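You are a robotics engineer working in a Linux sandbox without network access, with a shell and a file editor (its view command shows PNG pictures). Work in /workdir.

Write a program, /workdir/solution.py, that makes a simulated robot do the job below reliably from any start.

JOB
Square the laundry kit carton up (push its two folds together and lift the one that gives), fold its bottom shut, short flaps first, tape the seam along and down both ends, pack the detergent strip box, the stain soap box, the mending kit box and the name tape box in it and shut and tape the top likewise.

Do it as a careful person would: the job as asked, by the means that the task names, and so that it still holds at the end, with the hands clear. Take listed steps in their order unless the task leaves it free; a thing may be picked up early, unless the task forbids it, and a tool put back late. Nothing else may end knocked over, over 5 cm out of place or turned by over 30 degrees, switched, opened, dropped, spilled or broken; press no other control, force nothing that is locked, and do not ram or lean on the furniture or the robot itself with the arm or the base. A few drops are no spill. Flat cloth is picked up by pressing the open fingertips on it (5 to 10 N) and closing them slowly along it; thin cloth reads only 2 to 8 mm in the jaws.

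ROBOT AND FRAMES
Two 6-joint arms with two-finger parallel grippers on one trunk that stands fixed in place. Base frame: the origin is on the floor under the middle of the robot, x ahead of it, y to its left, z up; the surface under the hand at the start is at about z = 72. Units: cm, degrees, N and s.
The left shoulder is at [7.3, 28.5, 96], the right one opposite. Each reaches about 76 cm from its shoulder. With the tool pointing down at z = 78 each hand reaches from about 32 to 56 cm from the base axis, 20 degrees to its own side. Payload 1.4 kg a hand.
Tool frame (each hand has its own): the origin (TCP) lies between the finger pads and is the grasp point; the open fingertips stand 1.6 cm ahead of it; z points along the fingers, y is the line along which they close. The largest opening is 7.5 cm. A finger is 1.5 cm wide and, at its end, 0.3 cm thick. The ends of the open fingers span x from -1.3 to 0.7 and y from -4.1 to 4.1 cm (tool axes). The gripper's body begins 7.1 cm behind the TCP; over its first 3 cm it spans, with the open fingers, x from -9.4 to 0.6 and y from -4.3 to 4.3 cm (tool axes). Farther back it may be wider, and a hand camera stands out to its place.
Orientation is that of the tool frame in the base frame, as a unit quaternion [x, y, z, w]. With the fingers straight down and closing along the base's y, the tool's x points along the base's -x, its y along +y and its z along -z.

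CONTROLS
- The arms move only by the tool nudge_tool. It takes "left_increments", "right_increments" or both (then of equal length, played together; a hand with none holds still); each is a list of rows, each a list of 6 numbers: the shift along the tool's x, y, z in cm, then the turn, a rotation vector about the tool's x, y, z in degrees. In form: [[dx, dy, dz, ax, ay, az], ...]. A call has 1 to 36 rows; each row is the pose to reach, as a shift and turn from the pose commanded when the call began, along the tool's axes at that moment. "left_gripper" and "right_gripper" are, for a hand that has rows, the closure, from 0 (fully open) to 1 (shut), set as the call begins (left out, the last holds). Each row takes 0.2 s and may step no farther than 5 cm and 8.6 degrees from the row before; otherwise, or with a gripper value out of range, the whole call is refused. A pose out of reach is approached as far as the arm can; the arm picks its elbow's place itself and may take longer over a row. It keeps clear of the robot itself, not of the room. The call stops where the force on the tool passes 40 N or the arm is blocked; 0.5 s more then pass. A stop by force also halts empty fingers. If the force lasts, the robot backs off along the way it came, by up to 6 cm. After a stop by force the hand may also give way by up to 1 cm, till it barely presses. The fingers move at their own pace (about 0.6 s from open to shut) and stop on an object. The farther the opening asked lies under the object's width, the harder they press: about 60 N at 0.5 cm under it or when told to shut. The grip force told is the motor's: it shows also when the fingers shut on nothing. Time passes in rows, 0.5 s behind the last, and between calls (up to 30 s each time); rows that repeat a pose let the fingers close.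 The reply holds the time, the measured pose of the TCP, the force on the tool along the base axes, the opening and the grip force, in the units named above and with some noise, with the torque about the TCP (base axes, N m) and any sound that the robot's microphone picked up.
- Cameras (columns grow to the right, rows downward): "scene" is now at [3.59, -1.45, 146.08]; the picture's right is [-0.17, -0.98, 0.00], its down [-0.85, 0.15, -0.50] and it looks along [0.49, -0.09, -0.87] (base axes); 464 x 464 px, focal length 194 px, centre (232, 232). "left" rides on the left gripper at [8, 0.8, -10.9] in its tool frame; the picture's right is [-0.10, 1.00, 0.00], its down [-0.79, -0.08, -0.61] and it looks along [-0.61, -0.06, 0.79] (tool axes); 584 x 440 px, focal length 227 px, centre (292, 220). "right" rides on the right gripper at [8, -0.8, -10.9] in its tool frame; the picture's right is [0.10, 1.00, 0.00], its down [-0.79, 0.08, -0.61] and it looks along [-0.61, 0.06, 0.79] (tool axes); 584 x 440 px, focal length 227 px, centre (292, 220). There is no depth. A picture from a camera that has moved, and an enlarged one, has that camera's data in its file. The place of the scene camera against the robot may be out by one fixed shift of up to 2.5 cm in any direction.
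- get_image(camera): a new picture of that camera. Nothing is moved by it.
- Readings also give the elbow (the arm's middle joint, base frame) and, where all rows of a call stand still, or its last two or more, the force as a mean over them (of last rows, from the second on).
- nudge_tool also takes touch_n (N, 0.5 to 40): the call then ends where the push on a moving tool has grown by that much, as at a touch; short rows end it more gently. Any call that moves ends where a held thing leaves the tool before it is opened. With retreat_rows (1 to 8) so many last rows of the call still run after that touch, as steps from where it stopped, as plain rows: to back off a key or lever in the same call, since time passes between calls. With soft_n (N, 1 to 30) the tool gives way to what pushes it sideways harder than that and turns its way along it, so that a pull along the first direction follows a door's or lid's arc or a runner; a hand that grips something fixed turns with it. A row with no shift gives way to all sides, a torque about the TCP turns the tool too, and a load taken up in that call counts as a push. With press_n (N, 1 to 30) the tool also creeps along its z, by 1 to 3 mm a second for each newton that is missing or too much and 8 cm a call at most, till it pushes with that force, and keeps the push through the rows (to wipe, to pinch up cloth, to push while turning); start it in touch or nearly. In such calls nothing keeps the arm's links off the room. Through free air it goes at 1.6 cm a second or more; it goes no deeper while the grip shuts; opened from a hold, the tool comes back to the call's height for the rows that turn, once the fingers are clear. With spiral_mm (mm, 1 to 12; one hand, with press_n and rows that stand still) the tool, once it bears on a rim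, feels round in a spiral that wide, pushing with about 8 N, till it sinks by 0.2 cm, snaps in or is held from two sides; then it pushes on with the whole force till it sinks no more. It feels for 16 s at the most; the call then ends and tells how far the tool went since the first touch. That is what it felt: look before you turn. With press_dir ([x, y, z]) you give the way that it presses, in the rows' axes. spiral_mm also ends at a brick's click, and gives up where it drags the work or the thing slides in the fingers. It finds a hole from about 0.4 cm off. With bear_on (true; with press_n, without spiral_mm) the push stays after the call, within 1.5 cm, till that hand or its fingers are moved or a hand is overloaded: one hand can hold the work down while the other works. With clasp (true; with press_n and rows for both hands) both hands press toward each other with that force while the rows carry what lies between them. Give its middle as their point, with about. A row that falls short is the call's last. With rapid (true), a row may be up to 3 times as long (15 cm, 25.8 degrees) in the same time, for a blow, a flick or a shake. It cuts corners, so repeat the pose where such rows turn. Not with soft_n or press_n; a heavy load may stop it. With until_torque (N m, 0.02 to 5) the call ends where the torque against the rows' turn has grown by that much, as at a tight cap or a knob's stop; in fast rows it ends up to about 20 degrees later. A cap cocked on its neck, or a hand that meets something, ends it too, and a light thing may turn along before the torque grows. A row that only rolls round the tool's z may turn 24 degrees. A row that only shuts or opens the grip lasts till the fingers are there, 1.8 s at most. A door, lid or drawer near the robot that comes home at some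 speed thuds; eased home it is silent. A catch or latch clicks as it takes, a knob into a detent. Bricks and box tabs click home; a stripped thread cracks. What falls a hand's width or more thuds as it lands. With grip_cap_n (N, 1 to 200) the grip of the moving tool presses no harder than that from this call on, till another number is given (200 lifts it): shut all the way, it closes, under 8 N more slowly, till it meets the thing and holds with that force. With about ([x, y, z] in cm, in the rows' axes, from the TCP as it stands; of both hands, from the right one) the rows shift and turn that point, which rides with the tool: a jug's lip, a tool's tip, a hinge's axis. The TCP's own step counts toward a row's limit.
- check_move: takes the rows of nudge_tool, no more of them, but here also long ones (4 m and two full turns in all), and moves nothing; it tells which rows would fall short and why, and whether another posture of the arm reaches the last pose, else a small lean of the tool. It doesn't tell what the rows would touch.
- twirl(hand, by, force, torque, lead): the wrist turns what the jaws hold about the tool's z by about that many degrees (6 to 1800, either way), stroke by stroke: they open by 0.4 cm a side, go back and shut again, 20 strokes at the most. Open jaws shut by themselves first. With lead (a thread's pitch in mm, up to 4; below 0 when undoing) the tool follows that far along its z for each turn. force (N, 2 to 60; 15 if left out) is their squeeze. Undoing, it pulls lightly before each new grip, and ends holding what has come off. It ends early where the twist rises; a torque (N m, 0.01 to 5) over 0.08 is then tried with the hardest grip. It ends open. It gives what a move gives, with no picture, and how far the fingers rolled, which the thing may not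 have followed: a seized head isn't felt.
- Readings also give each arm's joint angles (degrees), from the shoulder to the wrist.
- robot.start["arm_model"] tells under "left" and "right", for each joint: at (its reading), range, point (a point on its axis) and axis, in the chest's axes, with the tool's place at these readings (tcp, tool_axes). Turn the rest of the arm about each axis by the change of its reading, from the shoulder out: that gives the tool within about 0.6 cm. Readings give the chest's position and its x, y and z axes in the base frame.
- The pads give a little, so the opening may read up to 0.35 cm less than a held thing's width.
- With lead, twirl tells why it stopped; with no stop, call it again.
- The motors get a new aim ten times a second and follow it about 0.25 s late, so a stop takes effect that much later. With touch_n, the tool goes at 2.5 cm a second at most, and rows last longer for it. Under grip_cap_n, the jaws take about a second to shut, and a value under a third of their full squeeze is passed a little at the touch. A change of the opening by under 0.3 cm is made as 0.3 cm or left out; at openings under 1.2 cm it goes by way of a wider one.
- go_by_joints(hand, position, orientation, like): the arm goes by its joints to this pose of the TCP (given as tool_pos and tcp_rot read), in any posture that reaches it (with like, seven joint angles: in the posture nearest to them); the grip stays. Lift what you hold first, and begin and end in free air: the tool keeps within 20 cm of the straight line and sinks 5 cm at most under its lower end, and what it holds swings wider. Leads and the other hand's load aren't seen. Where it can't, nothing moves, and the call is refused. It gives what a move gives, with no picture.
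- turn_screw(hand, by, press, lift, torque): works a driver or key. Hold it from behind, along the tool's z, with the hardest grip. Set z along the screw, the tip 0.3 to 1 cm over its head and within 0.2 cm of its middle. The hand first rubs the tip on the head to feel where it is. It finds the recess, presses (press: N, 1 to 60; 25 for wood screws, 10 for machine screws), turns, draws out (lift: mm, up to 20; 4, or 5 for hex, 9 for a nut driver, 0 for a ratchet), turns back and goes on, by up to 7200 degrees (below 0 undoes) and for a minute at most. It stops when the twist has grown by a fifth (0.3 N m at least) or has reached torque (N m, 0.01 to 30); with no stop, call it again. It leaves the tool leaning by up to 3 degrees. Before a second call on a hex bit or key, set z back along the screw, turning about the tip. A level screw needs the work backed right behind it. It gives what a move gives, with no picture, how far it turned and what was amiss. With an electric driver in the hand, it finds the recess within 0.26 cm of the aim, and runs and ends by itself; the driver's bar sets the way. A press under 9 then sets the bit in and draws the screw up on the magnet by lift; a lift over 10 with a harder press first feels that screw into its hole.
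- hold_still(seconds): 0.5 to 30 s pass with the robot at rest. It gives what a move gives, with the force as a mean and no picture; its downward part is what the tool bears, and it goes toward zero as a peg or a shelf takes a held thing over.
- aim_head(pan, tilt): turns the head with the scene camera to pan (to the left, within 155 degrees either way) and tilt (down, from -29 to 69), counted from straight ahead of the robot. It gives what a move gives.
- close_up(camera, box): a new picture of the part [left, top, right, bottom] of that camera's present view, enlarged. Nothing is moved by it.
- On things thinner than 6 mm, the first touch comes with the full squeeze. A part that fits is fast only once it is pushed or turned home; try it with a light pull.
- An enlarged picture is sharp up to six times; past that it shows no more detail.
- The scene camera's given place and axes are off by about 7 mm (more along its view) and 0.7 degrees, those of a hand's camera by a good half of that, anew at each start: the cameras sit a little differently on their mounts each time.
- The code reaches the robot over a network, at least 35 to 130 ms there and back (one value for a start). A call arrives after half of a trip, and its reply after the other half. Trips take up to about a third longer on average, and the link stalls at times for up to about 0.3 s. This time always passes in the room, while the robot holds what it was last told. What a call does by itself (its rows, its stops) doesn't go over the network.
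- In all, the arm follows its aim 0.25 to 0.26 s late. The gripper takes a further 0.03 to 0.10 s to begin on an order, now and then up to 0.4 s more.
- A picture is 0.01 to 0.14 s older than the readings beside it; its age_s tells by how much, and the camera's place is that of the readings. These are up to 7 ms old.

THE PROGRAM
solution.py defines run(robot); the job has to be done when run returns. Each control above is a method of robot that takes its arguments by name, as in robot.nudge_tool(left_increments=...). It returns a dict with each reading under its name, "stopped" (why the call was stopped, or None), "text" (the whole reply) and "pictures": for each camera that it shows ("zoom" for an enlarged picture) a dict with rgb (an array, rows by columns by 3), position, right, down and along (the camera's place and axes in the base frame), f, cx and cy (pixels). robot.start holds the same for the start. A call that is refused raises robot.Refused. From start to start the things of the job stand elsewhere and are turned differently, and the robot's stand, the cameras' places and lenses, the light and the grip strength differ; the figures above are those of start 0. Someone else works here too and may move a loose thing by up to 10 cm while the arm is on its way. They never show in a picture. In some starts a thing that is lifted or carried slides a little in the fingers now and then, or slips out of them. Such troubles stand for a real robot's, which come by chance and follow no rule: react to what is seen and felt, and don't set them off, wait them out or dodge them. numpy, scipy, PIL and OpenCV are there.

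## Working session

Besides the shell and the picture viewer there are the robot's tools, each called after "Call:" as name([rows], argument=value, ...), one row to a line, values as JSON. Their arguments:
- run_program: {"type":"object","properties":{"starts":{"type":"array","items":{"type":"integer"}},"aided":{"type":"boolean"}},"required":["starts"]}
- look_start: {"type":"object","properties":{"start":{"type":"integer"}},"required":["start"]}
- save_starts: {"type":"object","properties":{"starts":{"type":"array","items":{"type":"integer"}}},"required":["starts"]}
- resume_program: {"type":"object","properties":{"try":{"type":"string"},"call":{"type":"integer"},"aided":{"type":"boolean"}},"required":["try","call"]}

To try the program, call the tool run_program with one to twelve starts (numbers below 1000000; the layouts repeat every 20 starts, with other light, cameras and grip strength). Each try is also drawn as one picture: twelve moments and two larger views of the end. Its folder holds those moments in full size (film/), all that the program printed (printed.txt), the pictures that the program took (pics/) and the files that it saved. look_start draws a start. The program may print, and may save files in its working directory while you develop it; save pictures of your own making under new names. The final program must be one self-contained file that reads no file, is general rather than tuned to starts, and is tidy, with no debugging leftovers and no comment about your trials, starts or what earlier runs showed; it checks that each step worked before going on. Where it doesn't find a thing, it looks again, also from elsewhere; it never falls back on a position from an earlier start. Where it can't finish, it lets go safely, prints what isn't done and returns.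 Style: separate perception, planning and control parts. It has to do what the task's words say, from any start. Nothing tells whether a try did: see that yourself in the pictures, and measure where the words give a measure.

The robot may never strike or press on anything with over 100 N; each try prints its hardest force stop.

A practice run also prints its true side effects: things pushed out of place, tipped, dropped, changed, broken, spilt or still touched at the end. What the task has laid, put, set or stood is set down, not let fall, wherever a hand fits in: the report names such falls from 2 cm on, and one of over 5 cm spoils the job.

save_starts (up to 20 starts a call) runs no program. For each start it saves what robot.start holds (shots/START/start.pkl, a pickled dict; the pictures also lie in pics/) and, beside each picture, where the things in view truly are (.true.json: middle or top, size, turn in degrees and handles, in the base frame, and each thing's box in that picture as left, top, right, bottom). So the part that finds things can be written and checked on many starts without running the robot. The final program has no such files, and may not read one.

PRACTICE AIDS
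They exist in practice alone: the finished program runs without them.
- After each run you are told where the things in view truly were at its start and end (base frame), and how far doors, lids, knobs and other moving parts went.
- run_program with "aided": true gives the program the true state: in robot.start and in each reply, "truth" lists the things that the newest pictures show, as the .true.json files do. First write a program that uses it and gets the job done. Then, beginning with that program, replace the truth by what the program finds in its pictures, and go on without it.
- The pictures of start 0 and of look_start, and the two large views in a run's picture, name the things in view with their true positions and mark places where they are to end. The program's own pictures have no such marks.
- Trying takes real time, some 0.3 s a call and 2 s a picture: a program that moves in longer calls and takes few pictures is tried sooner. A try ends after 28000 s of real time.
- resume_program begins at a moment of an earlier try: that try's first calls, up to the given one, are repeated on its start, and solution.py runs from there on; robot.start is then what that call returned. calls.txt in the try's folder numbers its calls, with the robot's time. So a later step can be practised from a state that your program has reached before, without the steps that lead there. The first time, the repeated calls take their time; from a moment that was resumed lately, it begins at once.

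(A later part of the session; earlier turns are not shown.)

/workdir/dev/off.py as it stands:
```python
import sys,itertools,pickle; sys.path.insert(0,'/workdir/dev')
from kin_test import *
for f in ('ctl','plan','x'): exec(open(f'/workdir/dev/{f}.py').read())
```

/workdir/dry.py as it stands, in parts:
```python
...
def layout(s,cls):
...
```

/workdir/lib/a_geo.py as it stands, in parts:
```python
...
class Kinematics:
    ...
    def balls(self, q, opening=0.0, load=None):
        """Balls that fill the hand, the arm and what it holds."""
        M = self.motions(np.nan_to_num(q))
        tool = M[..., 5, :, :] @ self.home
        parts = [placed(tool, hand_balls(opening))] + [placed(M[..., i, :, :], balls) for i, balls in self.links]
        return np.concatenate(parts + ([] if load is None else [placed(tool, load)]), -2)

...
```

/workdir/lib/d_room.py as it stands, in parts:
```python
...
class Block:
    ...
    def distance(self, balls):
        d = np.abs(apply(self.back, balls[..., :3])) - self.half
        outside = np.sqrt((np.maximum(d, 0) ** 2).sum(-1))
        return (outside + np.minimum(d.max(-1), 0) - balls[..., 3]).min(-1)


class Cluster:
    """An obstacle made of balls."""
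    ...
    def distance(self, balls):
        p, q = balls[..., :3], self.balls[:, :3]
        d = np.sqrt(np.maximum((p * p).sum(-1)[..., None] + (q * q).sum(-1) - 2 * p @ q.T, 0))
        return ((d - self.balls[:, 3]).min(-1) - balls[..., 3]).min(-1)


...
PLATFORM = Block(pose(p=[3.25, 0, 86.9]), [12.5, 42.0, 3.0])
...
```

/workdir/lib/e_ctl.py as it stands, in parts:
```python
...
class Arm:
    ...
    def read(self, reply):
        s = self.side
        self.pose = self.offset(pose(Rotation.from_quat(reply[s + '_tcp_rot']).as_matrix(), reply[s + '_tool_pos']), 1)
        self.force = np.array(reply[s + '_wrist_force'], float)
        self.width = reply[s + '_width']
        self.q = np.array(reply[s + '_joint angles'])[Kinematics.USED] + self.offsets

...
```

```bash
cd /workdir; cat > t3.py <<'EOF'
exec(open('/workdir/dry.py').read())
g=layout(24,Job)
for side,q in (('left',[27,-42,137,52,86,3]),('left',[25,22,130,54,86,-44]),('left',[-16,-14,172,-28,34,-18]),('left',[-36,12,169,-27,15,-39]),('left',[36,1,160,-22,96,6]),('left',[36,-3,160,-18,96,6]),('left',[37,2,161,-24,100,6]),('left',[35,11,163,-36,95,6]),('right',[69,51,78,13,65,-20]),('right',[67,53,72,25,57,-15])):
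    k=g.arms[side].kin; b=k.balls(np.array(q,float),7)
    d=np.array([PLATFORM.distance(b[i:i+1]) for i in range(len(b))]); c=Cluster(np.array([[*k.base, z, 6.0] for z in (92, 96)]))
    e=np.array([c.distance(b[i:i+1]) for i in range(30)])
    print(q,'plat',d.min().round(1),d.argmin(),b[d.argmin()].round(1),'base',e.min().round(1),e.argmin(),b[e.argmin()].round(1))
print(k.base,k.range)
EOF
python3 t3.py; for s in 32 34 37; do echo == $s; grep -v "edge\|inside\|pinch\|confirm\|fit \|lid\|pair \|  pack\|tip\|taped T" runs/119_start$s/log.txt | sed 's/ c=[^ ]*//g' | cut -c1-150 | head -n 44; done
```

```text
[27, -42, 137, 52, 86, 3] plat 8.0 1 [21.  16.6 96.5  0.5] base 0.3 22 [  9.8  26.9 102.3   1.7]
[25, 22, 130, 54, 86, -44] plat 1.1 3 [17.9 23.1 83.6  1. ] base 8.6 7 [18.8 22.5 86.4  1.3]
[-16, -14, 172, -28, 34, -18] plat 1.2 22 [18.5 32.  83.   1.7] base 1.6 25 [ 15.9  32.9 101.1   4. ]
[-36, 12, 169, -27, 15, -39] plat -0.3 19 [18.9 39.9 90.7  3.6] base 3.1 25 [16.6 37.7 97.2  4. ]
[36, 1, 160, -22, 96, 6] plat -0.4 22 [17.  20.9 83.5  1.7] base 6.9 25 [ 19.   20.5 101.2   4. ]
[36, -3, 160, -18, 96, 6] plat -0.8 22 [16.7 21.2 84.4  1.7] base 6.9 25 [ 18.7  20.8 102.2   4. ]
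[37, 2, 161, -24, 100, 6] plat -0.3 22 [16.8 21.2 83.   1.7] base 6.5 25 [ 18.6  20.5 100.7   4. ]
[35, 11, 163, -36, 95, 6] plat 1.9 22 [16.9 21.2 80.5  1.7] base 5.7 25 [18.7 21.1 98.2  4. ]
[69, 51, 78, 13, 65, -20] plat 0.2 8 [17.2 23.9 88.8  1.3] base 21.0 29 [ 15.4  -5.4 117.3   6.8]
[67, 53, 72, 25, 57, -15] plat -0.4 2 [16.3 21.9 84.1  1. ] base 20.9 29 [ 16.4  -5.6 116.8   6.8]
[  5.99 -29.99] [[-148.   173. ]
 [ -88.   118. ]
 [  37.5  175. ]
 [ -88.    88. ]
 [   2.   178. ]
 [-118.   118. ]]
== 32
#25 67s begin | 34,-16/-90 2,0,0,0,0 
#59 152s square 41,-10,81/83 Lw=90 | 39,-10/83 90,0,0,0,0 
  stand right 0.5 [  3.  35.  -1.  44. -72.] 0.5
#78 189s stand 37,-11,86/16 Bb=-12 Lw=81 | 36,-11/19 96,0,0,0,0 
#152 335s <lambd 37,-11,86/-18 Bb=54 Fb=53 Lb=100 Lw=92 Rb=99 | 37,-11/-18 90,90,53,90,60 
  tape 36 -12 -42 3.8 [ 38. -50.  16.]
the tape does not lie as it should; trying again
the tape does not lie as it should; trying again
the tape does not lie as it should; trying again
the tape does not lie as it should; trying again
#410 874s tape_e 38,-13,86/-37 Bb=91 Fb=91 Lw=88 | 37,-13/-36 90,90,90,90,90 rip snap
the tape does not lie as it should; trying again
#527 1116s tape_e 38,-13,86/-42 | 37,-13/-42 90,90,90,90,90 rip snap
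#610 1265s <lambd 37,-12,78/-90 Bt=7 Rb=96 | 36,-12/-89 90,0,0,0,0 
  fill left 35 -6 -28
#627 1297s shift_ 36,-7,78/-32 | 35,-6/-33 90,0,0,0,0 
#659 1342s open_w 36,-7,78/-32 Bt=-19 Ft=-20 Lt=-30 Rt=-29 | 34,-7/-32 90,-34,-18,-28,-19 
  stow [ 0.  18.  18.   3.8] depth 0.1
#686 1397s pack 36,-7,78/-32 Rb=91 | 34,-7/-32 90,-34,-18,-28,-19 
  stow [ 0.  12.  18.   2.2] depth -0.1
#706 1439s pack 36,-7,78/-32 | 34,-7/-32 90,-34,-18,-28,-19 
  stow [ 1.3 18.  13.   2.2] depth 0.0
#726 1472s pack 36,-7,78/-32 Lb=97 | 34,-7/-32 90,-34,-18,-28,-19 
  stow [-2.6 12.   8.   3.8] depth -0.4
#745 1512s pack 36,-7,78/-32 | 34,-7/-32 90,-34,-18,-28,-19 
#805 1636s <lambd 35,-7,78/-30 Bt=53 Ft=53 Lt=100 Rt=88 | 34,-6/-31 90,90,52,90,52 
  tape 36 -13 -50 3.9 [ 38. -50.  16.]
the tape does not lie as it should; trying again
the tape does not lie as it should; trying again
the tape does not lie as it should; trying again
#1004 2049s tape_e 37,-13,78/-44 Bt=90 Ft=90 | 36,-13/-44 90,90,90,90,90 rip snap
the tape does not lie as it should; trying again
#1129 R p=26.3,-14.3,90.1 F=-0,-1,0 w=7.49 Bb=90 Bt=90 Fb=90 Ft=90 Lt=100 Rb=90 Rt=90  STOP row 19: the arm would meet the other arm; short by 0.8 cm 
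#1180 2453s tape_e 38,-13,78/-43 | 37,-13/-43 90,90,90,90,90 rip snap
#1203 2493s finish 38,-13,78/-43 | 36,-13/-43 90,90,90,90,90 
== 34
#23 45s begin | 39,-5/89 2,0,0,0,0 
#56 124s square 40,-2,81/82 Lw=92 | 39,-2/81 92,0,0,0,0 
  stand right 2.2 [  3.  50.  -1.  44. -72.] 0.5
#73 162s stand 37,-7,86/20 Bb=-12 | 36,-7/19 90,0,0,0,0 
#149 320s <lambd 37,-8,86/-17 Bb=54 Fb=54 Lb=102 Rb=96 | 36,-9/-18 90,90,52,90,53 
  tape 37 -8 -42 4.0 [ 42. -33.  47.]
#228 468s tape_e 37,-7,86/-39 Bb=90 Fb=91 Lw=87 | 36,-8/-40 90,90,90,90,90 rip snap
  taped False 0.67
the tape does not lie as it should; trying again
#355 725s tape_e 39,-9,86/-32 | 38,-9/-33 90,90,90,90,90 rip snap
!! limit right [-7. 53. 79. 89. 57. 16.]
#403 811s <lambd 37,-7,78/84 Rb=94 | 36,-8/83 90,0,0,0,0 
  fill left 38 -2 -22
#420 846s shift_ 39,-3,78/-28 Lb=98 | 38,-3/-30 90,0,0,0,0 
#451 896s open_w 38,-3,78/-29 Bt=-19 Ft=-20 Lt=-32 Rt=-29 | 38,-3/-31 90,-33,-18,-30,-20 
  stow [-2.6 12.  18.   3.8] depth 0.0
#474 940s pack 38,-3,78/-29 | 38,-3/-31 90,-33,-18,-30,-20 
  stow [ 0.  12.  18.   2.2] depth 0.1
#496 980s pack 39,-3,78/-29 | 38,-3/-31 90,-33,-18,-30,-20 
  stow [ 0.  18.  18.   3.8] depth 0.6
#517 1016s pack 39,-3,78/-29 | 38,-3/-31 90,-33,-18,-30,-20 
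  stow [ 0.  12.  13.   2.2] depth 0.3
#539 1052s pack 39,-3,78/-29 | 38,-3/-31 90,-33,-18,-30,-20 
#603 1203s <lambd 38,-3,78/-28 Bt=53 Ft=53 Lt=100 Rt=89 | 38,-3/-31 90,90,51,90,52 
  tape 37 -8 -50 4.0 [ 42. -33.  47.]
#662 1322s tape_e 37,-7,78/-39 Bt=90 Ft=90 | 36,-8/-41 90,90,90,90,90 rip snap
#747 L p=29.2,-2.8,84.3 F=-4,5,12 w=7.5 Bb=90 Bt=90 Fb=90 Ft=90 Lb=98 Lt=100 Rt=90  STOP in row 13 (left hand): the force on the tool passed its limit
#788 1555s tape_e 36,-7,78/-39 | 36,-8/-41 90,90,90,90,90 rip snap
#812 1591s finish 36,-7,78/-39 | 36,-8/-42 90,90,90,90,90 
== 37
#25 58s begin | 33,-3/-90 2,0,0,0,0 
#59 143s square 39,-2,81/89 Lw=92 | 39,-3/88 92,0,0,0,0 
  stand right 0.3 [  3.  50.  -1.  44. -80.] 1.1
#77 183s stand 36,-7,86/15 Bb=-12 Lw=86 | 36,-7/14 93,0,0,0,0 
#154 336s <lambd 35,-7,86/-14 Bb=53 Fb=54 Lb=99 Lw=92 Rb=100 | 34,-8/-15 90,90,51,90,53 
  tape 35 -8 -42 3.8 [ 37. -30.  49.]
#235 484s tape_e 36,-8,86/-38 Bb=91 Fb=91 | 35,-8/-39 90,90,90,90,90 rip snap
#311 636s tape_e 36,-8,86/-38 | 35,-9/-39 90,90,90,90,90 rip snap
#357 712s <lambd 38,-6,78/68 | 37,-6/67 90,0,0,0,0 
  fill left 34 -3 -22
#390 768s shift_ 35,-3,78/-16 | 35,-3/-17 90,0,0,0,0 
#422 814s open_w 35,-3,78/-17 Bt=-19 Ft=-20 Lt=-31 Lw=89 Rt=-32 | 34,-3/-18 90,-31,-18,-31,-20 
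  stow [ 0.  18.  18.   3.8] depth 0.5
#445 855s pack 35,-3,78/-17 Lb=93 | 34,-3/-18 90,-31,-18,-31,-20 
  stow [ 0.  12.  18.   2.2] depth 0.9
#466 895s pack 35,-3,78/-17 | 34,-3/-18 90,-31,-18,-31,-20 
  stow [ 0.  18.  18.   3.8] depth 0.0
#487 934s pack 35,-3,78/-17 Lb=90 | 34,-3/-18 90,-31,-18,-31,-20 
  stow [ 0.  12.  13.   2.2] depth 0.1
#508 979s pack 35,-3,78/-17 | 34,-3/-18 90,-31,-18,-31,-20 
#571 1118s <lambd 35,-3,78/-15 Bt=53 Ft=53 Lt=88 Rt=105 | 34,-3/-16 90,90,51,90,51 
  tape 35 -6 -50 3.3 [ 37. -30.  49.]
the tape gun has slipped out of the fingers; trying again
#673 1302s tape_e 36,-5,78/-45 Bt=90 Ft=90 | 35,-6/-46 90,90,90,90,90 rip snap
#724 L p=30.5,-0.4,83.8 F=-1,3,6 w=7.45 Bb=90 Bt=90 Fb=90 Ft=90 Lb=90 Lt=90 Rt=105  STOP in row 16 (left hand): the force on the tool passed its limit
#763 1469s tape_e 36,-5,78/-49 | 35,-6/-50 90,90,90,90,90 rip snap
#787 1504s finish 36,-5,78/-49 | 35,-6/-50 90,90,90,90,90 
```

```bash
cd /workdir; grep "taped" runs/119_start32/log.txt | tr '\n' ';'; grep -A22 "^def taped" lib/c_see.py; grep -B1 -A28 "    def colour" lib/c_see.py; ls runs/119_start32 | grep -E "^v(2[0-4]|40|41)[0-9]*[slr].png" | tr '\n' ' '
```

```text
  taped True 0.67;  taped True 0.67;  taped True 0.75;  taped True 0.75;  taped True 1.0;  taped True 0.42;  taped True 1.0;  taped True 0.58;  taped True 0.67;  taped True 0.58;  taped True 1.0;  taped True 0.58;  taped True 1.0;def taped(lid, views):
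    """The share of the far half of a shut lid's seam on which a band unlike the card is seen, on both flaps."""
    points = apply(lid, [[[x, y, PLY] for y in (-0.9, 0.9, -6, -5.2, -4.5, 4.5, 5.2, 6)] for x in np.linspace(1.5, 10.3, 12)])
    seen = np.zeros(len(points), bool)
    for view in views:
        lab = cv2.cvtColor(cv2.GaussianBlur(view.rgb, (0, 0), 1), cv2.COLOR_RGB2LAB)
        colours = view.look_up(lab, view.project(points)) * [0.4, 1, 1]
        contrast = np.linalg.norm(colours[:, :2] - np.median(colours[:, 2:], 1, keepdims=True), axis=-1)
        seen |= (contrast.min(1) > 5.5) & view.shows(points).all(1)
    return seen.mean()


def fitted(shape, views, span, turn, others=(), **doubts):
    """A shape found within `span` cm and `turn` degrees of where it is expected, and the quality of the fit."""
    step = min(1.6, 1.6 * shape.SPACING)
    shape = search(shape, views, span, turn, step, others=others)[0]
    shape = search(shape, views, step, min(turn, 8), step / 3, others=others)[0]
    given = [view.T for view in views]
    (shape,), _, errors = refine([shape], [dict(x=1, y=1, yaw=4, **doubts)], views, (6, 5, 4, 3, 2), others)
    for view, error in zip(views, errors):
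        view.T = corrected(view.T, error)
    rating = quality(shape, views, others=others)
    for view, T in zip(views, given):

    def colour(self, names):
        """For each pixel, how well it has one of the named colours (0 to 1)."""
        if 'hsv' not in self.cache:
            rgb = cv2.GaussianBlur(self.rgb.astype(np.float32), (0, 0), 0.8) + 1
            top = rgb.max(-1)
            grey = rgb[(rgb.min(-1) > 0.75 * top) & (top > 35) & (top < 245)]
            if len(grey) > 500:
                rgb /= np.median(grey / grey.mean(1, keepdims=True), 0)
            self.cache['hsv'] = cv2.split(cv2.cvtColor(rgb / 255, cv2.COLOR_RGB2HSV))
        hue, sat, val = self.cache['hsv']
        for name in names:
            if name not in self.cache:
                (h0, h1), sats, vals = PALETTE[name]
                self.cache[name] = (band((hue - h0 + 20) % 360 - 20, 0, h1 - h0, 5) if h1 > h0 else 1) * \
                    band(sat, *sats, 0.08) * band(val, *vals, 0.06)
        return np.max([self.cache[name] for name in names], 0)

    def evidence(self, colours, reach):
        """Maps (0 to 255), one for each way that an outline's outside can face, of an edge within `reach` pixels that has
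        the colours on its inside; the last map is that of the colours."""
        key = (colours, reach)
        if key not in self.maps:
            if 'edges' not in self.cache:
                gx, gy = (cv2.Sobel(self.tone, cv2.CV_32F, i, 1 - i, scale=0.125) for i in (1, 0))
                xx, yy, xy = (gx * gx).sum(-1), (gy * gy).sum(-1), (gx * gy).sum(-1)
                size = np.sqrt((xx - yy) ** 2 + 4 * xy * xy) + 1e-9
                self.cache['edges'] = np.clip((np.sqrt(size) - 0.012) / 0.05, 0, 1), (xx - yy) / size, 2 * xy / size
            strength, c2, s2 = self.cache['edges']
            inside, maps = self.colour(colours), []
v226s.png v227l.png v232s.png v233l.png v235s.png v236l.png v240r.png v242l.png v243r.png v408s.png v409l.png v410r.png v412s.png v413l.png v414r.png 
```

```bash
cd /workdir && ls && wc -l lib/*.py && cat mkj && cat ed.py
```

```text
cam.pkl
dev
dry.py
e1.py
ed.py
lib
lib_bak10
lib_bak11
lib_bak12
lib_bak13
lib_bak14
mk
mk.sh
mkj
mont.py
off.py
pics
runs
sh.py
shots
solution.py
start0
t.py
t1.py
t2.py
t3.py
t_az.py
t_cam.py
t_cam2.py
t_cam3.py
t_first.py
t_fl.py
t_gun.py
t_spot.py
t_su.py
t_things.py
tr.py
v
   247 lib/a_geo.py
   136 lib/b_shapes.py
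   339 lib/c_see.py
   143 lib/d_room.py
   149 lib/dbg.py
   206 lib/e_ctl.py
   324 lib/f_cell.py
   142 lib/g_square.py
   225 lib/h_turn.py
   188 lib/i_flaps.py
   160 lib/j_tape.py
   204 lib/k_pack.py
   105 lib/m_job.py
    26 lib/x1.py
     9 lib/x2.py
    30 lib/x3.py
     2 lib/x4.py
  2635 total
#!/bin/bash
cd /workdir; ./mk a_ b_ c_ d_ e_ f_ g_ h_ i_ j_ k_ m_ dbg ${1:-x4}
def sub(p,a,b,n=1):
    p='/workdir/lib/'+p if '/' not in p else p
    import glob; p=glob.glob(p+'*')[0]
    s=open(p).read(); assert s.count(a)>=1,(p,a); open(p,'w').write(s.replace(a,b) if n==0 else s.replace(a,b,n))
def cut(p,a,b,new):
    import glob; p=glob.glob('/workdir/lib/'+p+'*')[0]
    s=open(p).read(); i=s.index(a); j=s.index(b,i) if b else len(s); open(p,'w').write(s[:i]+new+s[j:])
```

```bash
cd /workdir && cat lib/a_geo.py lib/b_shapes.py lib/d_room.py
```

```text
import itertools
import math
import re

import cv2
import numpy as np
from scipy.spatial.transform import Rotation

# ======================================================================================
# Geometry (cm, degrees; a pose is a 4 x 4 matrix)
# ======================================================================================

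X, Y, Z = np.eye(3)


def unit(v):
    v = np.asarray(v, float)
    return v / np.linalg.norm(v, axis=-1, keepdims=True)


def sin(degrees):
    return math.sin(math.radians(degrees))


def cos(degrees):
    return math.cos(math.radians(degrees))


def wrapped(degrees, period=360.0):
    return (degrees + period / 2) % period - period / 2


def spun(vector):
    """Rotation matrix of a rotation vector."""
    return cv2.Rodrigues(np.radians(np.asarray(vector, float)))[0]


def rot(axis, degrees):
    return spun(np.asarray(axis, float) * degrees)


def rotvec(R):
    return Rotation.from_matrix(R).as_rotvec(degrees=True)


def squared(R):
    """The rotation nearest to a matrix."""
    u, _, vt = np.linalg.svd(R)
    return u @ vt


def pose(R=None, p=(0, 0, 0)):
    T = np.eye(4)
    if R is not None:
        T[:3, :3] = R
    T[:3, 3] = p
    return T


def level(x, y, yaw, z):
    return pose(rot(Z, yaw), (x, y, z))


def heading(v):
    return math.degrees(math.atan2(v[1], v[0]))


def inv(T):
    return pose(T[:3, :3].T, -T[:3, :3].T @ T[:3, 3])


def apply(T, points):
    return np.asarray(points, float) @ T[:3, :3].T + T[:3, 3]


def shifted(T, v):
    return pose(T[:3, :3], T[:3, 3] + np.asarray(v, float))


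def turned(T, axis, degrees, about):
    R, about = rot(axis, degrees), np.asarray(about, float)
    return pose(R, about - R @ about) @ T


def between(A, B, s):
    return pose(A[:3, :3] @ spun(rotvec(A[:3, :3].T @ B[:3, :3]) * s), A[:3, 3] * (1 - s) + B[:3, 3] * s)


def gap(A, B):
    """Distance and angle between two poses."""
    turn = (np.sum(A[:3, :3] * B[:3, :3]) - 1) / 2
    return float(np.linalg.norm(A[:3, 3] - B[:3, 3])), math.degrees(math.acos(min(1.0, max(-1.0, turn))))


# ======================================================================================
# The robot's shape and kinematics
# ======================================================================================

TIP = np.array([-0.3, 0, 1.6])
OPEN = 7.5
FINGER = np.array([[-0.3, 0.2, 1.1, 0.5], [-0.5, 0.5, -1.2, 1.0], [-2.6, 0.7, -2.8, 1.0], [-0.6, 0.9, -4.2, 1.3],
                   [-5.0, 1.0, -5.3, 1.3], [-8.3, 1.2, -7.2, 1.4], [-0.6, 1.2, -6.8, 1.4]])
PALM = np.array([[-1.8, 2.2, -8.8, 2.3], [-1.8, -2.2, -8.8, 2.3], [-7.0, 2.2, -8.8, 2.3], [-7.0, -2.2, -8.8, 2.3],
                 [-4.4, 0, -12.5, 3.2], [-4.4, 0, -17.0, 3.6], [1.5, 0, -12.6, 1.0], [5.0, 0, -12.4, 1.0],
                 [8.7, 0, -12.0, 1.7]])
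SHUT = np.vstack([np.linspace([x0, y0 * side, 1.6], [x1, y1 * side, -7.1], 18)
                  for side in (1, -1) for x0, x1, y0, y1 in ((0.7, 0.6, 0.3, 2.0), (-1.0, -9.4, 0.3, 2.8))])
FINGER_ENDS = 8
HAND_BALLS = 2 * len(FINGER) + len(PALM)


def hand_balls(opening):
    """Balls (x, y, z, radius) that fill the hand, the fingers' ends first."""
    finger = FINGER + [0, opening / 2, 0, 0]
    return np.vstack([np.stack([finger, finger * [1, -1, 1, 1]], 1).reshape(-1, 4), PALM])


def limbs(balls):
    """An arm's balls in convex groups; the first three are what its own camera sees of it."""
    return [balls[0:14:2], balls[1:14:2], balls[14:20], balls[20:23], balls[[19, 23, 24, 25]], balls[25:30], balls[29:32]]


def placed(T, balls):
    centres = balls[:, :3] @ np.swapaxes(T[..., :3, :3], -1, -2) + T[..., None, :3, 3]
    return np.concatenate([centres, np.broadcast_to(balls[:, 3:], centres.shape[:-1] + (1,))], -1)


def tool_down(yaw=0.0, lean=0.0, tilt=0.0):
    """Tool axes pointing down, the fingers leant forward and tilted to the left, then turned by yaw."""
    return rot(Z, yaw) @ rot(X, tilt) @ rot(Y, 180 - lean)


def leant(yaw, lean, toward):
    """Tool axes pointing down and turned by yaw, the fingers then leant toward a heading."""
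    return rot(rot(Z, toward) @ Y, -lean) @ tool_down(yaw)


def bulge(R, toward, height):
    """How far the shut fingers stand out beyond their tip, toward a wall that rises `height` above the tip."""
    points = (SHUT - TIP) @ R.T
    return float((points[points[:, 2] <= max(height, 1.0)] @ toward).max())


def tip_at(R, p, tip=TIP):
    return pose(R, np.asarray(p, float) - R @ tip)


class Kinematics:
    """One arm in the base frame: yaw, three pitches, wrist yaw and roll. Takes arrays of postures and poses."""
    USED = [0, 1, 3, 4, 5, 6]
    STRAIGHT = np.array([0.0, 0.0, 90.0, 0.0, 90.0, 0.0])
    STRETCHED, FOLDED = 37.5, 158.0  # the elbow's least angle, and the one at which the forearm meets the body
    STIFFNESS = np.array([3.5, 4.5, 4.5, 0.28, 0.27, 0.13])  # N m per degree

    def __init__(self, model, chest):
        self.range = np.array(model['range'], float)[self.USED]
        self.range[2, 0] = self.STRETCHED
        self.anchor(np.array(model['at'])[self.USED], np.array(model['point'])[self.USED] + chest,
                    unit([model['axis'][i] for i in self.USED]),
                    pose(squared(np.array(model['tool_axes']).T), np.array(model['tcp']) + chest))
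        self.anchor(self.STRAIGHT, *self.chain(self.STRAIGHT))
        p, a = self.points, self.axes
        self.base, self.shoulder = p[0, :2], np.array([p[1, 0] - p[0, 0], p[1, 2]])
        self.upper, self.fore = (np.linalg.norm((p[i + 1] - p[i])[::2]) for i in (1, 2))
        self.fore_rise = math.atan2(p[3, 2] - p[2, 2], p[3, 0] - p[2, 0])
        self.wrist = p[4, 0] - p[3, 0]
        self.wrist_in_tool = apply(inv(self.home), [p[4, 0], p[3, 1], p[3, 2]])
        self.signs = np.sign([a[0, 2], a[4, 2], a[5, 0]])
        shoulder, elbow, wrist = (np.array([p[i, 0], p[0, 1], p[i, 2]]) for i in (1, 2, 3))
        root = np.array([elbow[0], elbow[1], wrist[2]])
        self.links = [(3, np.array([[*(wrist + self.wrist * X + 5.5 * Z), 3.6], [*(wrist + 2 * X + 2 * Z), 3.8]])),
                      (2, np.array([[*(wrist + (root - wrist) * s), r]
                                    for s, r in ((0, 4.0), (0.25, 4.6), (0.5, 5.4), (0.75, 6.0), (1, 6.8))])),
                      (1, np.array([[*elbow, 7.2], [*((elbow + shoulder) / 2), 5.5]]))]

    def anchor(self, at, points, axes, home):
        self.at, self.points, self.axes, self.home = at, points, axes, home
        self.skew = np.array([np.cross(np.eye(3), axis) for axis in axes])

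    def motions(self, q):
        """How each link has moved from the anchor posture."""
        a = np.radians(np.asarray(q, float) - self.at)[..., None, None]
        R = np.eye(3) + np.sin(a) * self.skew + (1 - np.cos(a)) * (self.skew @ self.skew)
        M = np.zeros(R.shape[:-2] + (4, 4))
        M[..., :3, :3], M[..., :3, 3], M[..., 3, 3] = R, self.points - (R @ self.points[..., None])[..., 0], 1
        for i in range(1, 6):
            M[..., i, :, :] = M[..., i - 1, :, :] @ M[..., i, :, :]
        return M

    def chain(self, q):
        """A point on each joint's axis, the axes and the tool's pose in one posture."""
        M = self.motions(q)
        points = (M[:, :3, :3] @ self.points[..., None])[..., 0] + M[:, :3, 3]
        return points, (M[:, :3, :3] @ self.axes[..., None])[..., 0], M[5] @ self.home

    def forward(self, q):
        return self.motions(q)[..., 5, :, :] @ self.home

    def solve(self, T, farthest=np.inf):
        """Joint angles (elbow up, limits ignored); not a number where a pose is out of reach."""
        T = np.asarray(T, float)
        w = T[..., :3, :3] @ self.wrist_in_tool + T[..., :3, 3]
        dx, dy = w[..., 0] - self.base[0], w[..., 1] - self.base[1]
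        yaw = np.arctan2(dy, dx)
        c, s = np.cos(yaw), np.sin(yaw)
        (xa, xb, xc), (za, zb, zc) = ((c * T[..., 0, i] + s * T[..., 1, i], c * T[..., 1, i] - s * T[..., 0, i],
                                       T[..., 2, i]) for i in (0, 2))
        pitch, side = np.arctan2(-zc, za), np.arcsin(np.clip(zb, -1, 1))
        cp, sp = np.cos(pitch), np.sin(pitch)
        roll = np.arctan2(xb * np.cos(side) - (xa * cp - xc * sp) * np.sin(side), -(xa * sp + xc * cp))
        r, h = np.hypot(dx, dy) - self.wrist * cp - self.shoulder[0], w[..., 2] + self.wrist * sp - self.shoulder[1]
        d = np.minimum(np.hypot(r, h), farthest)
        r, h = r * d / np.hypot(r, h), h * d / np.hypot(r, h)
        with np.errstate(invalid='ignore'):
            lift = np.arctan2(h, r) + np.arccos((self.upper ** 2 + d * d - self.fore ** 2) / (2 * self.upper * d))
            lift = (lift + np.pi / 2) % (2 * np.pi) - np.pi / 2
            shoulder = np.pi / 2 - lift
            elbow = self.fore_rise - np.arctan2(h - self.upper * np.sin(lift), r - self.upper * np.cos(lift)) - shoulder
            bend = (pitch - shoulder - elbow + np.pi) % (2 * np.pi) - np.pi
        a, b, c = self.signs
        return self.STRAIGHT + np.degrees(np.stack([a * yaw, shoulder, elbow, bend, b * side, c * roll], -1))

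    def margin(self, q):
        """Degrees left to the nearest joint limit."""
        return np.nan_to_num(np.minimum(q - self.range[:, 0], self.range[:, 1] - q).min(-1), nan=-180.0)

    def reachable(self, T):
        """Poses, each replaced by one near it if it lies beyond the arm's limits."""
        points = self.chain([0, 0, self.range[2, 0] + 1, 0, 90, 0])[0]
        q = np.clip(self.solve(T, np.linalg.norm((points[3] - points[1])[::2])), self.range[:, 0] + 1, self.range[:, 1] - 1)
        return np.where(((self.margin(self.solve(T)) > 1) | np.isnan(q).any(-1))[..., None, None], T, self.forward(np.nan_to_num(q)))

    def balls(self, q, opening=0.0, load=None):
        """Balls that fill the hand, the arm and what it holds."""
        M = self.motions(np.nan_to_num(q))
        tool = M[..., 5, :, :] @ self.home
        parts = [placed(tool, hand_balls(opening))] + [placed(M[..., i, :, :], balls) for i, balls in self.links]
        return np.concatenate(parts + ([] if load is None else [placed(tool, load)]), -2)

    def straining(self, T, force, point=TIP):
        """The pose to command so that the soft arm stands at T and pushes with a force at a point of the tool."""
        q = self.solve(T)
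        if np.isnan(q).any():
            return T
        points, axes, tool = self.chain(q)
        torques = np.cross(axes, apply(T, point) - points) @ np.asarray(force, float) / 100
        return self.forward(q + torques / self.STIFFNESS) @ inv(tool) @ T


# ======================================================================================
# The things of the job, as models made of boxes
# ======================================================================================

BOARD_Z = 72.9
HALF = np.array([11.36, 7.86])    # half the carton's outer length and width
PLY, WALL, FLAP = 0.18, 5.05, 7.7  # half the card's thickness, half a wall's height, a flap's length
CORNERS = np.array(list(itertools.product((-1, 1), repeat=3)))


class Shape:
    """A thing with named parameters, the first three of which are its place and turn on the board."""
    COLOURS = ()
    SPACING = 1.2

    def __init__(self, x, y, yaw, **others):
        self.values = dict(x=x, y=y, yaw=yaw, **others)

    def __getitem__(self, name):
        return self.values[name]

    def changed(self, **values):
        twin = object.__new__(type(self))
        twin.__dict__.update(self.__dict__, values={**self.values, **values})
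        return twin

    @property
    def foot(self):
        return level(self['x'], self['y'], self['yaw'], BOARD_Z)

    def parts(self):
        """The poses and half sizes of its boxes."""
        raise NotImplementedError

    def corners(self):
        T, half = self.parts()
        return ((CORNERS * half[:, None]) @ np.swapaxes(T[:, :3, :3], 1, 2) + T[:, None, :3, 3]).reshape(-1, 3)

    def rings(self):
        """Round outlines: (part, height over the part's middle, radius)."""
        return []

    def bounds(self):
        """The pose and half sizes of an upright box round it."""
        corners = apply(inv(self.foot), self.corners())
        low, high = corners.min(0), corners.max(0)
        return self.foot @ pose(p=(low + high) / 2), (high - low) / 2


class Board(Shape):
    """The black face of the work board; x points away from the robot."""
    COLOURS = ('dark',)
    SPACING = 2.5

    def parts(self):
        return (self.foot @ pose(p=[0, 0, -0.01]))[None], np.array([[16.5, 43.5, 0.01]])


class Carton(Shape):
    """The carton. Its own x runs along the seams and its z along the tube, from the lower flaps to the upper ones.

    `stance` is 'lying' (on a long wall), 'stilts' (on its open lower flaps) or 'upright' (on the shut ones).
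    `spread` is the angle between its walls; a flap's angle is 0 when open and 90 when shut."""
    name, COLOURS = 'carton', ('card',)
    UPPER, LOWER = ('short+', 'long+', 'short-', 'long-'), ('foot short+', 'foot long+', 'foot short-', 'foot long-')

    def __init__(self, x, y, yaw, stance, **angles):
        super().__init__(x, y, yaw, **{'spread': 90.0, **dict.fromkeys(self.UPPER + self.LOWER, 0.0), **angles})
        self.stance = stance

    @property
    def frame(self):
        if self.stance == 'lying':
            return self.foot @ pose(rot(X, 90), [0, 0, 7.5 * sin(self['spread']) + 2 * PLY])
        return shifted(self.foot, Z * (WALL + (FLAP if self.stance == 'stilts' else PLY)))

    @property
    def limp(self):
        """Whether it stands with no shut flaps to keep it square; it then yields toward a greater spread."""
        return self.stance == 'stilts' and min(self['short+'], self['short-']) < 80

    @property
    def rim(self):
        """The height of the upper long flaps' hinges over the board."""
        return self.frame[2, 3] + WALL - BOARD_Z

    def parts(self):
        c, s = cos(self['spread']), sin(self['spread'])
        middle = np.array([[11, 0, 0], [-7.5 * c, 7.5 * s, 0], [-11, 0, 0], [7.5 * c, -7.5 * s, 0]])
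        out = np.array([[s, c, 0], [0, 1, 0], [-s, -c, 0], [0, -1, 0]])
        along, middle, up = np.cross(out, Z), middle + PLY * out, np.tile(Z, (4, 1))
        T = np.tile(np.eye(4), (3, 4, 1, 1))
        T[0, :, :3] = np.stack([along, out, up, middle], -1)
        for i, (names, end) in enumerate(((self.UPPER, 1), (self.LOWER, -1)), 1):
            angle = np.radians([self[name] for name in names])[:, None]
            way = end * up * np.cos(angle) - out * np.sin(angle)
            hinge = middle + end * up * np.array([[WALL - 0.4], [WALL]] * 2)
            T[i, :, :3] = np.stack([along, np.cross(way, along), way, hinge + way * FLAP / 2], -1)
        half = [[7.6, PLY, WALL], [11.1, PLY, WALL]] * 2 + [[7.2, PLY, FLAP / 2], [10.7, PLY, FLAP / 2]] * 4
        return self.frame @ T.reshape(-1, 4, 4), np.array(half)


class Packet(Shape):
    """One of the small boxes; x runs along it, and `up` tells which of its length, width and height points up."""
    SPACING = 0.6
    KINDS = {'detergent strip box': ((12.0, 5.5, 2.8), 'teal'), 'stain soap box': ((8.5, 5.2, 3.0), 'yellow'),
             'mending kit box': ((8.0, 5.0, 2.2), 'red'), 'name tape box': ((9.0, 3.4, 2.4), 'blue')}

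    def __init__(self, x, y, yaw, name, up=2):
        super().__init__(x, y, yaw)
        size, colour = self.KINDS[name]
        self.name, self.up, self.half, self.COLOURS = name, up, np.append(np.delete(size, up), size[up]) / 2, (colour,)

    def parts(self):
        return shifted(self.foot, Z * self.half[2])[None], self.half[None]


class Gun(Shape):
    """The tape gun on its side. The origin is under the roll's middle and x points from the handle to the roller."""
    name, COLOURS = 'tape gun', ('red', 'amber')
    SPACING = 0.8
    MIDDLE = 2.9
    ROLLER = np.array([10.7, -6.0, MIDDLE])
    HANDLE = np.array([-12.35, -2.6, MIDDLE])
    BALLS = np.array([[-17.5, -2.6, 2.9, 1.7], [-14, -2.6, 2.9, 1.7], [-10.5, -2.6, 2.9, 1.7], [-6, -3.5, 1, 2.2],
                      [10.7, -6, 1.5, 1.6], [10.7, -6, 4.3, 1.6], [5, -4, 1.2, 2.5], [5, -4, 4.3, 2.0], [9.5, -3, 2.9, 2]] +
                     [[3 * cos(a), 3 * sin(a), 2.9, 3.4] for a in range(0, 360, 60)])

    def parts(self):
        T = np.array([self.foot @ pose(p=self.HANDLE), self.foot @ pose(p=[0, 0, self.MIDDLE])])
        return T, np.array([[6.4, 1.15, 1.3], [3.9, 3.9, 2.4]])

    def rings(self):
        return [(1, 2.45, 5.45), (1, 2.5, 3.8)]


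# ======================================================================================
# Planning: free space and routes
# ======================================================================================

class Block:
    """An obstacle: a box with a pose and half sizes."""

    def __init__(self, T, half):
        self.T, self.back, self.half = T, inv(T), np.asarray(half, float)

    def distance(self, balls):
        d = np.abs(apply(self.back, balls[..., :3])) - self.half
        outside = np.sqrt((np.maximum(d, 0) ** 2).sum(-1))
        return (outside + np.minimum(d.max(-1), 0) - balls[..., 3]).min(-1)


class Cluster:
    """An obstacle made of balls."""

    def __init__(self, balls):
        self.balls = balls

    def distance(self, balls):
        p, q = balls[..., :3], self.balls[:, :3]
        d = np.sqrt(np.maximum((p * p).sum(-1)[..., None] + (q * q).sum(-1) - 2 * p @ q.T, 0))
        return ((d - self.balls[:, 3]).min(-1) - balls[..., 3]).min(-1)


def apart(a, b):
    """The least distance between two sets of balls, posture by posture."""
    d = np.linalg.norm(a[..., :, None, :3] - b[..., None, :, :3], axis=-1)
    return (d - a[..., :, None, 3] - b[..., None, :, 3]).min((-1, -2))


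PLATFORM = Block(pose(p=[3.25, 0, 86.9]), [12.5, 42.0, 3.0])
MAST = Block(pose(p=[0, 0, 120]), [4, 4, 31])


def fences(board, margin=0.0):
    """The arms stay over the board: clear of the walls off its ends and of what stands behind it."""
    slope = pose(rot(Y, 17), [19.5, 0, 0]) @ pose(p=[20, 0, 10])
    return [Block(board @ pose(p=[0, 106, 30]), [150, 50 + margin, 100]), Block(board @ pose(p=[0, -106, 30]), [150, 50 + margin, 100]),
            Block(board @ slope, [20, 34, 18])]


def room(kin, q, opening=0.0, avoid=(), touch=(), load=None):
    """For postures, the least of: cm to any obstacle, and fifths of the degrees to a joint limit or to the wrist's dead point.

    The fingers' ends and the load may meet the board and what is named in `touch`."""
    balls = kin.balls(q, opening, load)
    bulk = balls[..., FINGER_ENDS:balls.shape[-2] - (0 if load is None else len(load)), :]
    elbow, side = np.nan_to_num(q)[..., 2], np.nan_to_num(q)[..., 4]
    limits = np.minimum(kin.margin(q), np.minimum(70 - np.abs(side - kin.STRAIGHT[4]), 2 * (kin.FOLDED - elbow)))
    least = np.minimum(limits / 5, (bulk[..., 2] - bulk[..., 3]).min(-1) - BOARD_Z + 1)
    least = np.minimum(least, Cluster(np.array([[*kin.base, z, 6.0] for z in (92, 96)])).distance(balls[..., :HAND_BALLS + 4, :]))
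    for obstacle in (PLATFORM, MAST, *avoid):
        least = np.minimum(least, obstacle.distance(balls))
    for obstacle in touch:
        least = np.minimum(least, obstacle.distance(bulk) + 1)
    return least


def route(kin, start, goal, opening, avoid, load=None, wanted=3.0):
    """Postures through which an arm gets from start to goal in straight lines of its joints, and the room left."""
    ends = room(kin, np.array([start, goal]), opening, avoid, load=load)
    reach = np.array([0.7, 0.6, 0.5, 0.35, 0.35, 0.2])

    def rate(ways, steps):
        s = np.linspace(0, 1, steps + 1)[1:, None]
        q = np.concatenate([ways[:, i, None] * (1 - s) + ways[:, i + 1, None] * s for i in range(ways.shape[1] - 1)], 1)
        away = [np.linalg.norm((q - end) * reach, axis=-1) for end in (start, goal)]
        needed = np.minimum(wanted, np.minimum(*(e - 0.3 + 0.25 * np.maximum(d - 3, 0) for e, d in zip(ends, away))))
        lack = (needed - room(kin, q, opening, avoid, load=load)).max(1)
        return lack, np.linalg.norm(np.diff(ways, axis=1) * reach, axis=-1).sum(1)

    best = straight = np.linspace(start, goal, 4)
    (lack,), (length,) = rate(best[None], 10)
    if lack <= 0:
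        return best[::3], wanted
    chance = np.random.default_rng(0)
    for spread in (0.5, 1.0, 1.0, 1.6, 0, 0):
        ways = np.tile(best, (60, 1, 1))
        if lack > 0 and spread:
            shake = (chance.normal(size=(60, 1, 6)) + chance.normal(size=(60, 2, 6)) * 0.6) * [14, 16, 16, 20, 14, 22]
            ways[:, 1:3] = np.clip(best[1:3] + shake * spread, kin.range[:, 0] + 16, kin.range[:, 1] - 16)
        else:
            ways += (straight - best) * chance.uniform(size=ways.shape) ** 3
        lacks, lengths = rate(ways, 10)
        costs = np.maximum(lacks, 0) * 60 + lengths
        i = np.argmin(costs)
        if costs[i] < max(lack, 0) * 60 + length:
            best, lack, length = ways[i], lacks[i], lengths[i]
    return best, wanted - max(lack, 0)


def variants(*axes):
    """All combinations of some lists of values, each with a cost that grows with how late its values are listed."""
    return [(0.2 * sum(i for i, _ in combination), tuple(value for _, value in combination))
            for combination in itertools.product(*map(enumerate, axes))]


def choose(kin, options, poses_of, opening=0.0, avoid=(), touch=(), load=None, enough=4.0):
    """Options (cost, choice) with their merit and postures, best first; merit is the room left less the cost."""
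    q = kin.solve(np.array([poses_of(*choice) for _, choice in options]))
    merit = np.full(len(options), -99.0)
    able = kin.margin(q).min(1) > -10
    if able.any():
        merit[able] = np.minimum(room(kin, q[able], opening, avoid, touch, load).min(1), enough)
    order = np.argsort(np.array([cost for cost, _ in options]) - merit)
    return [(merit[i] - options[i][0], merit[i], options[i][1], q[i]) for i in order]


def choose_pair(kins, ranked, opening=0.0, keep=14):
    """Of both hands' ranked options, the two that leave the most room, also to each other."""
    heads = [[(merit, left, choice, kin.balls(q, opening)) for merit, left, choice, q in options[:keep]]
             for kin, options in zip(kins, ranked)]
    pairs = []
    for a, b in itertools.product(*heads):
        free = apart(a[3], b[3]).min() - 0.5
        pairs.append((min(a[0], b[0], free) + 0.2 * (a[0] + b[0]), min(a[1], b[1], free), a[2], b[2]))
    return max(pairs, key=lambda pair: pair[0])[1:]


def vantages(kin, mount, lens, points, avoid, near=22.0, far=42.0, steep=60.0):
    """Postures from which a hand's camera sees some points, and how good each is; `lens` is a view of that camera."""
    chance, n = np.random.default_rng(1), 9000
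    azimuth, roll = chance.uniform(0, 2 * np.pi, (2, n, 1))
    rise, distance = np.radians(chance.uniform(30, 89, (n, 1))), chance.uniform(near, far, (n, 1))
    ray = np.hstack([np.cos(azimuth) * np.cos(rise), np.sin(azimuth) * np.cos(rise), -np.sin(rise)])
    side = unit(np.cross(ray, Z))
    side = side * np.cos(roll) + np.cross(ray, side) * np.sin(roll)
    T = np.tile(np.eye(4), (n, 1, 1))
    T[:, :3, :3] = np.stack([np.cross(side, ray), side, ray], -1) @ Rotation.from_rotvec(Y * chance.uniform(0.2, 0.45, (n, 1))).as_matrix()
    T[:, :3, 3] = points.mean(0) - ray * distance - T[:, :3, :3] @ mount[:3, 3]
    q = kin.solve(T)
    able = np.flatnonzero(kin.margin(q) > 10)
    able = able[room(kin, q[able], OPEN, avoid) > 2] if len(able) else able
    seen = np.array([np.mean(lens.look_up(lens.clear, lens.project(points, eye)) *
                             ~hidden(eye[:3, 3], points, PLATFORM.T[None], PLATFORM.half[None] + 1)) for eye in T[able] @ mount])
    merit = 10 * seen - 0.05 * np.abs(np.degrees(rise[able, 0]) - steep) - 0.04 * distance[able, 0]
    return q[able], merit + (np.minimum(room(kin, q[able], OPEN, avoid), 4.5) if len(able) else 0)
```

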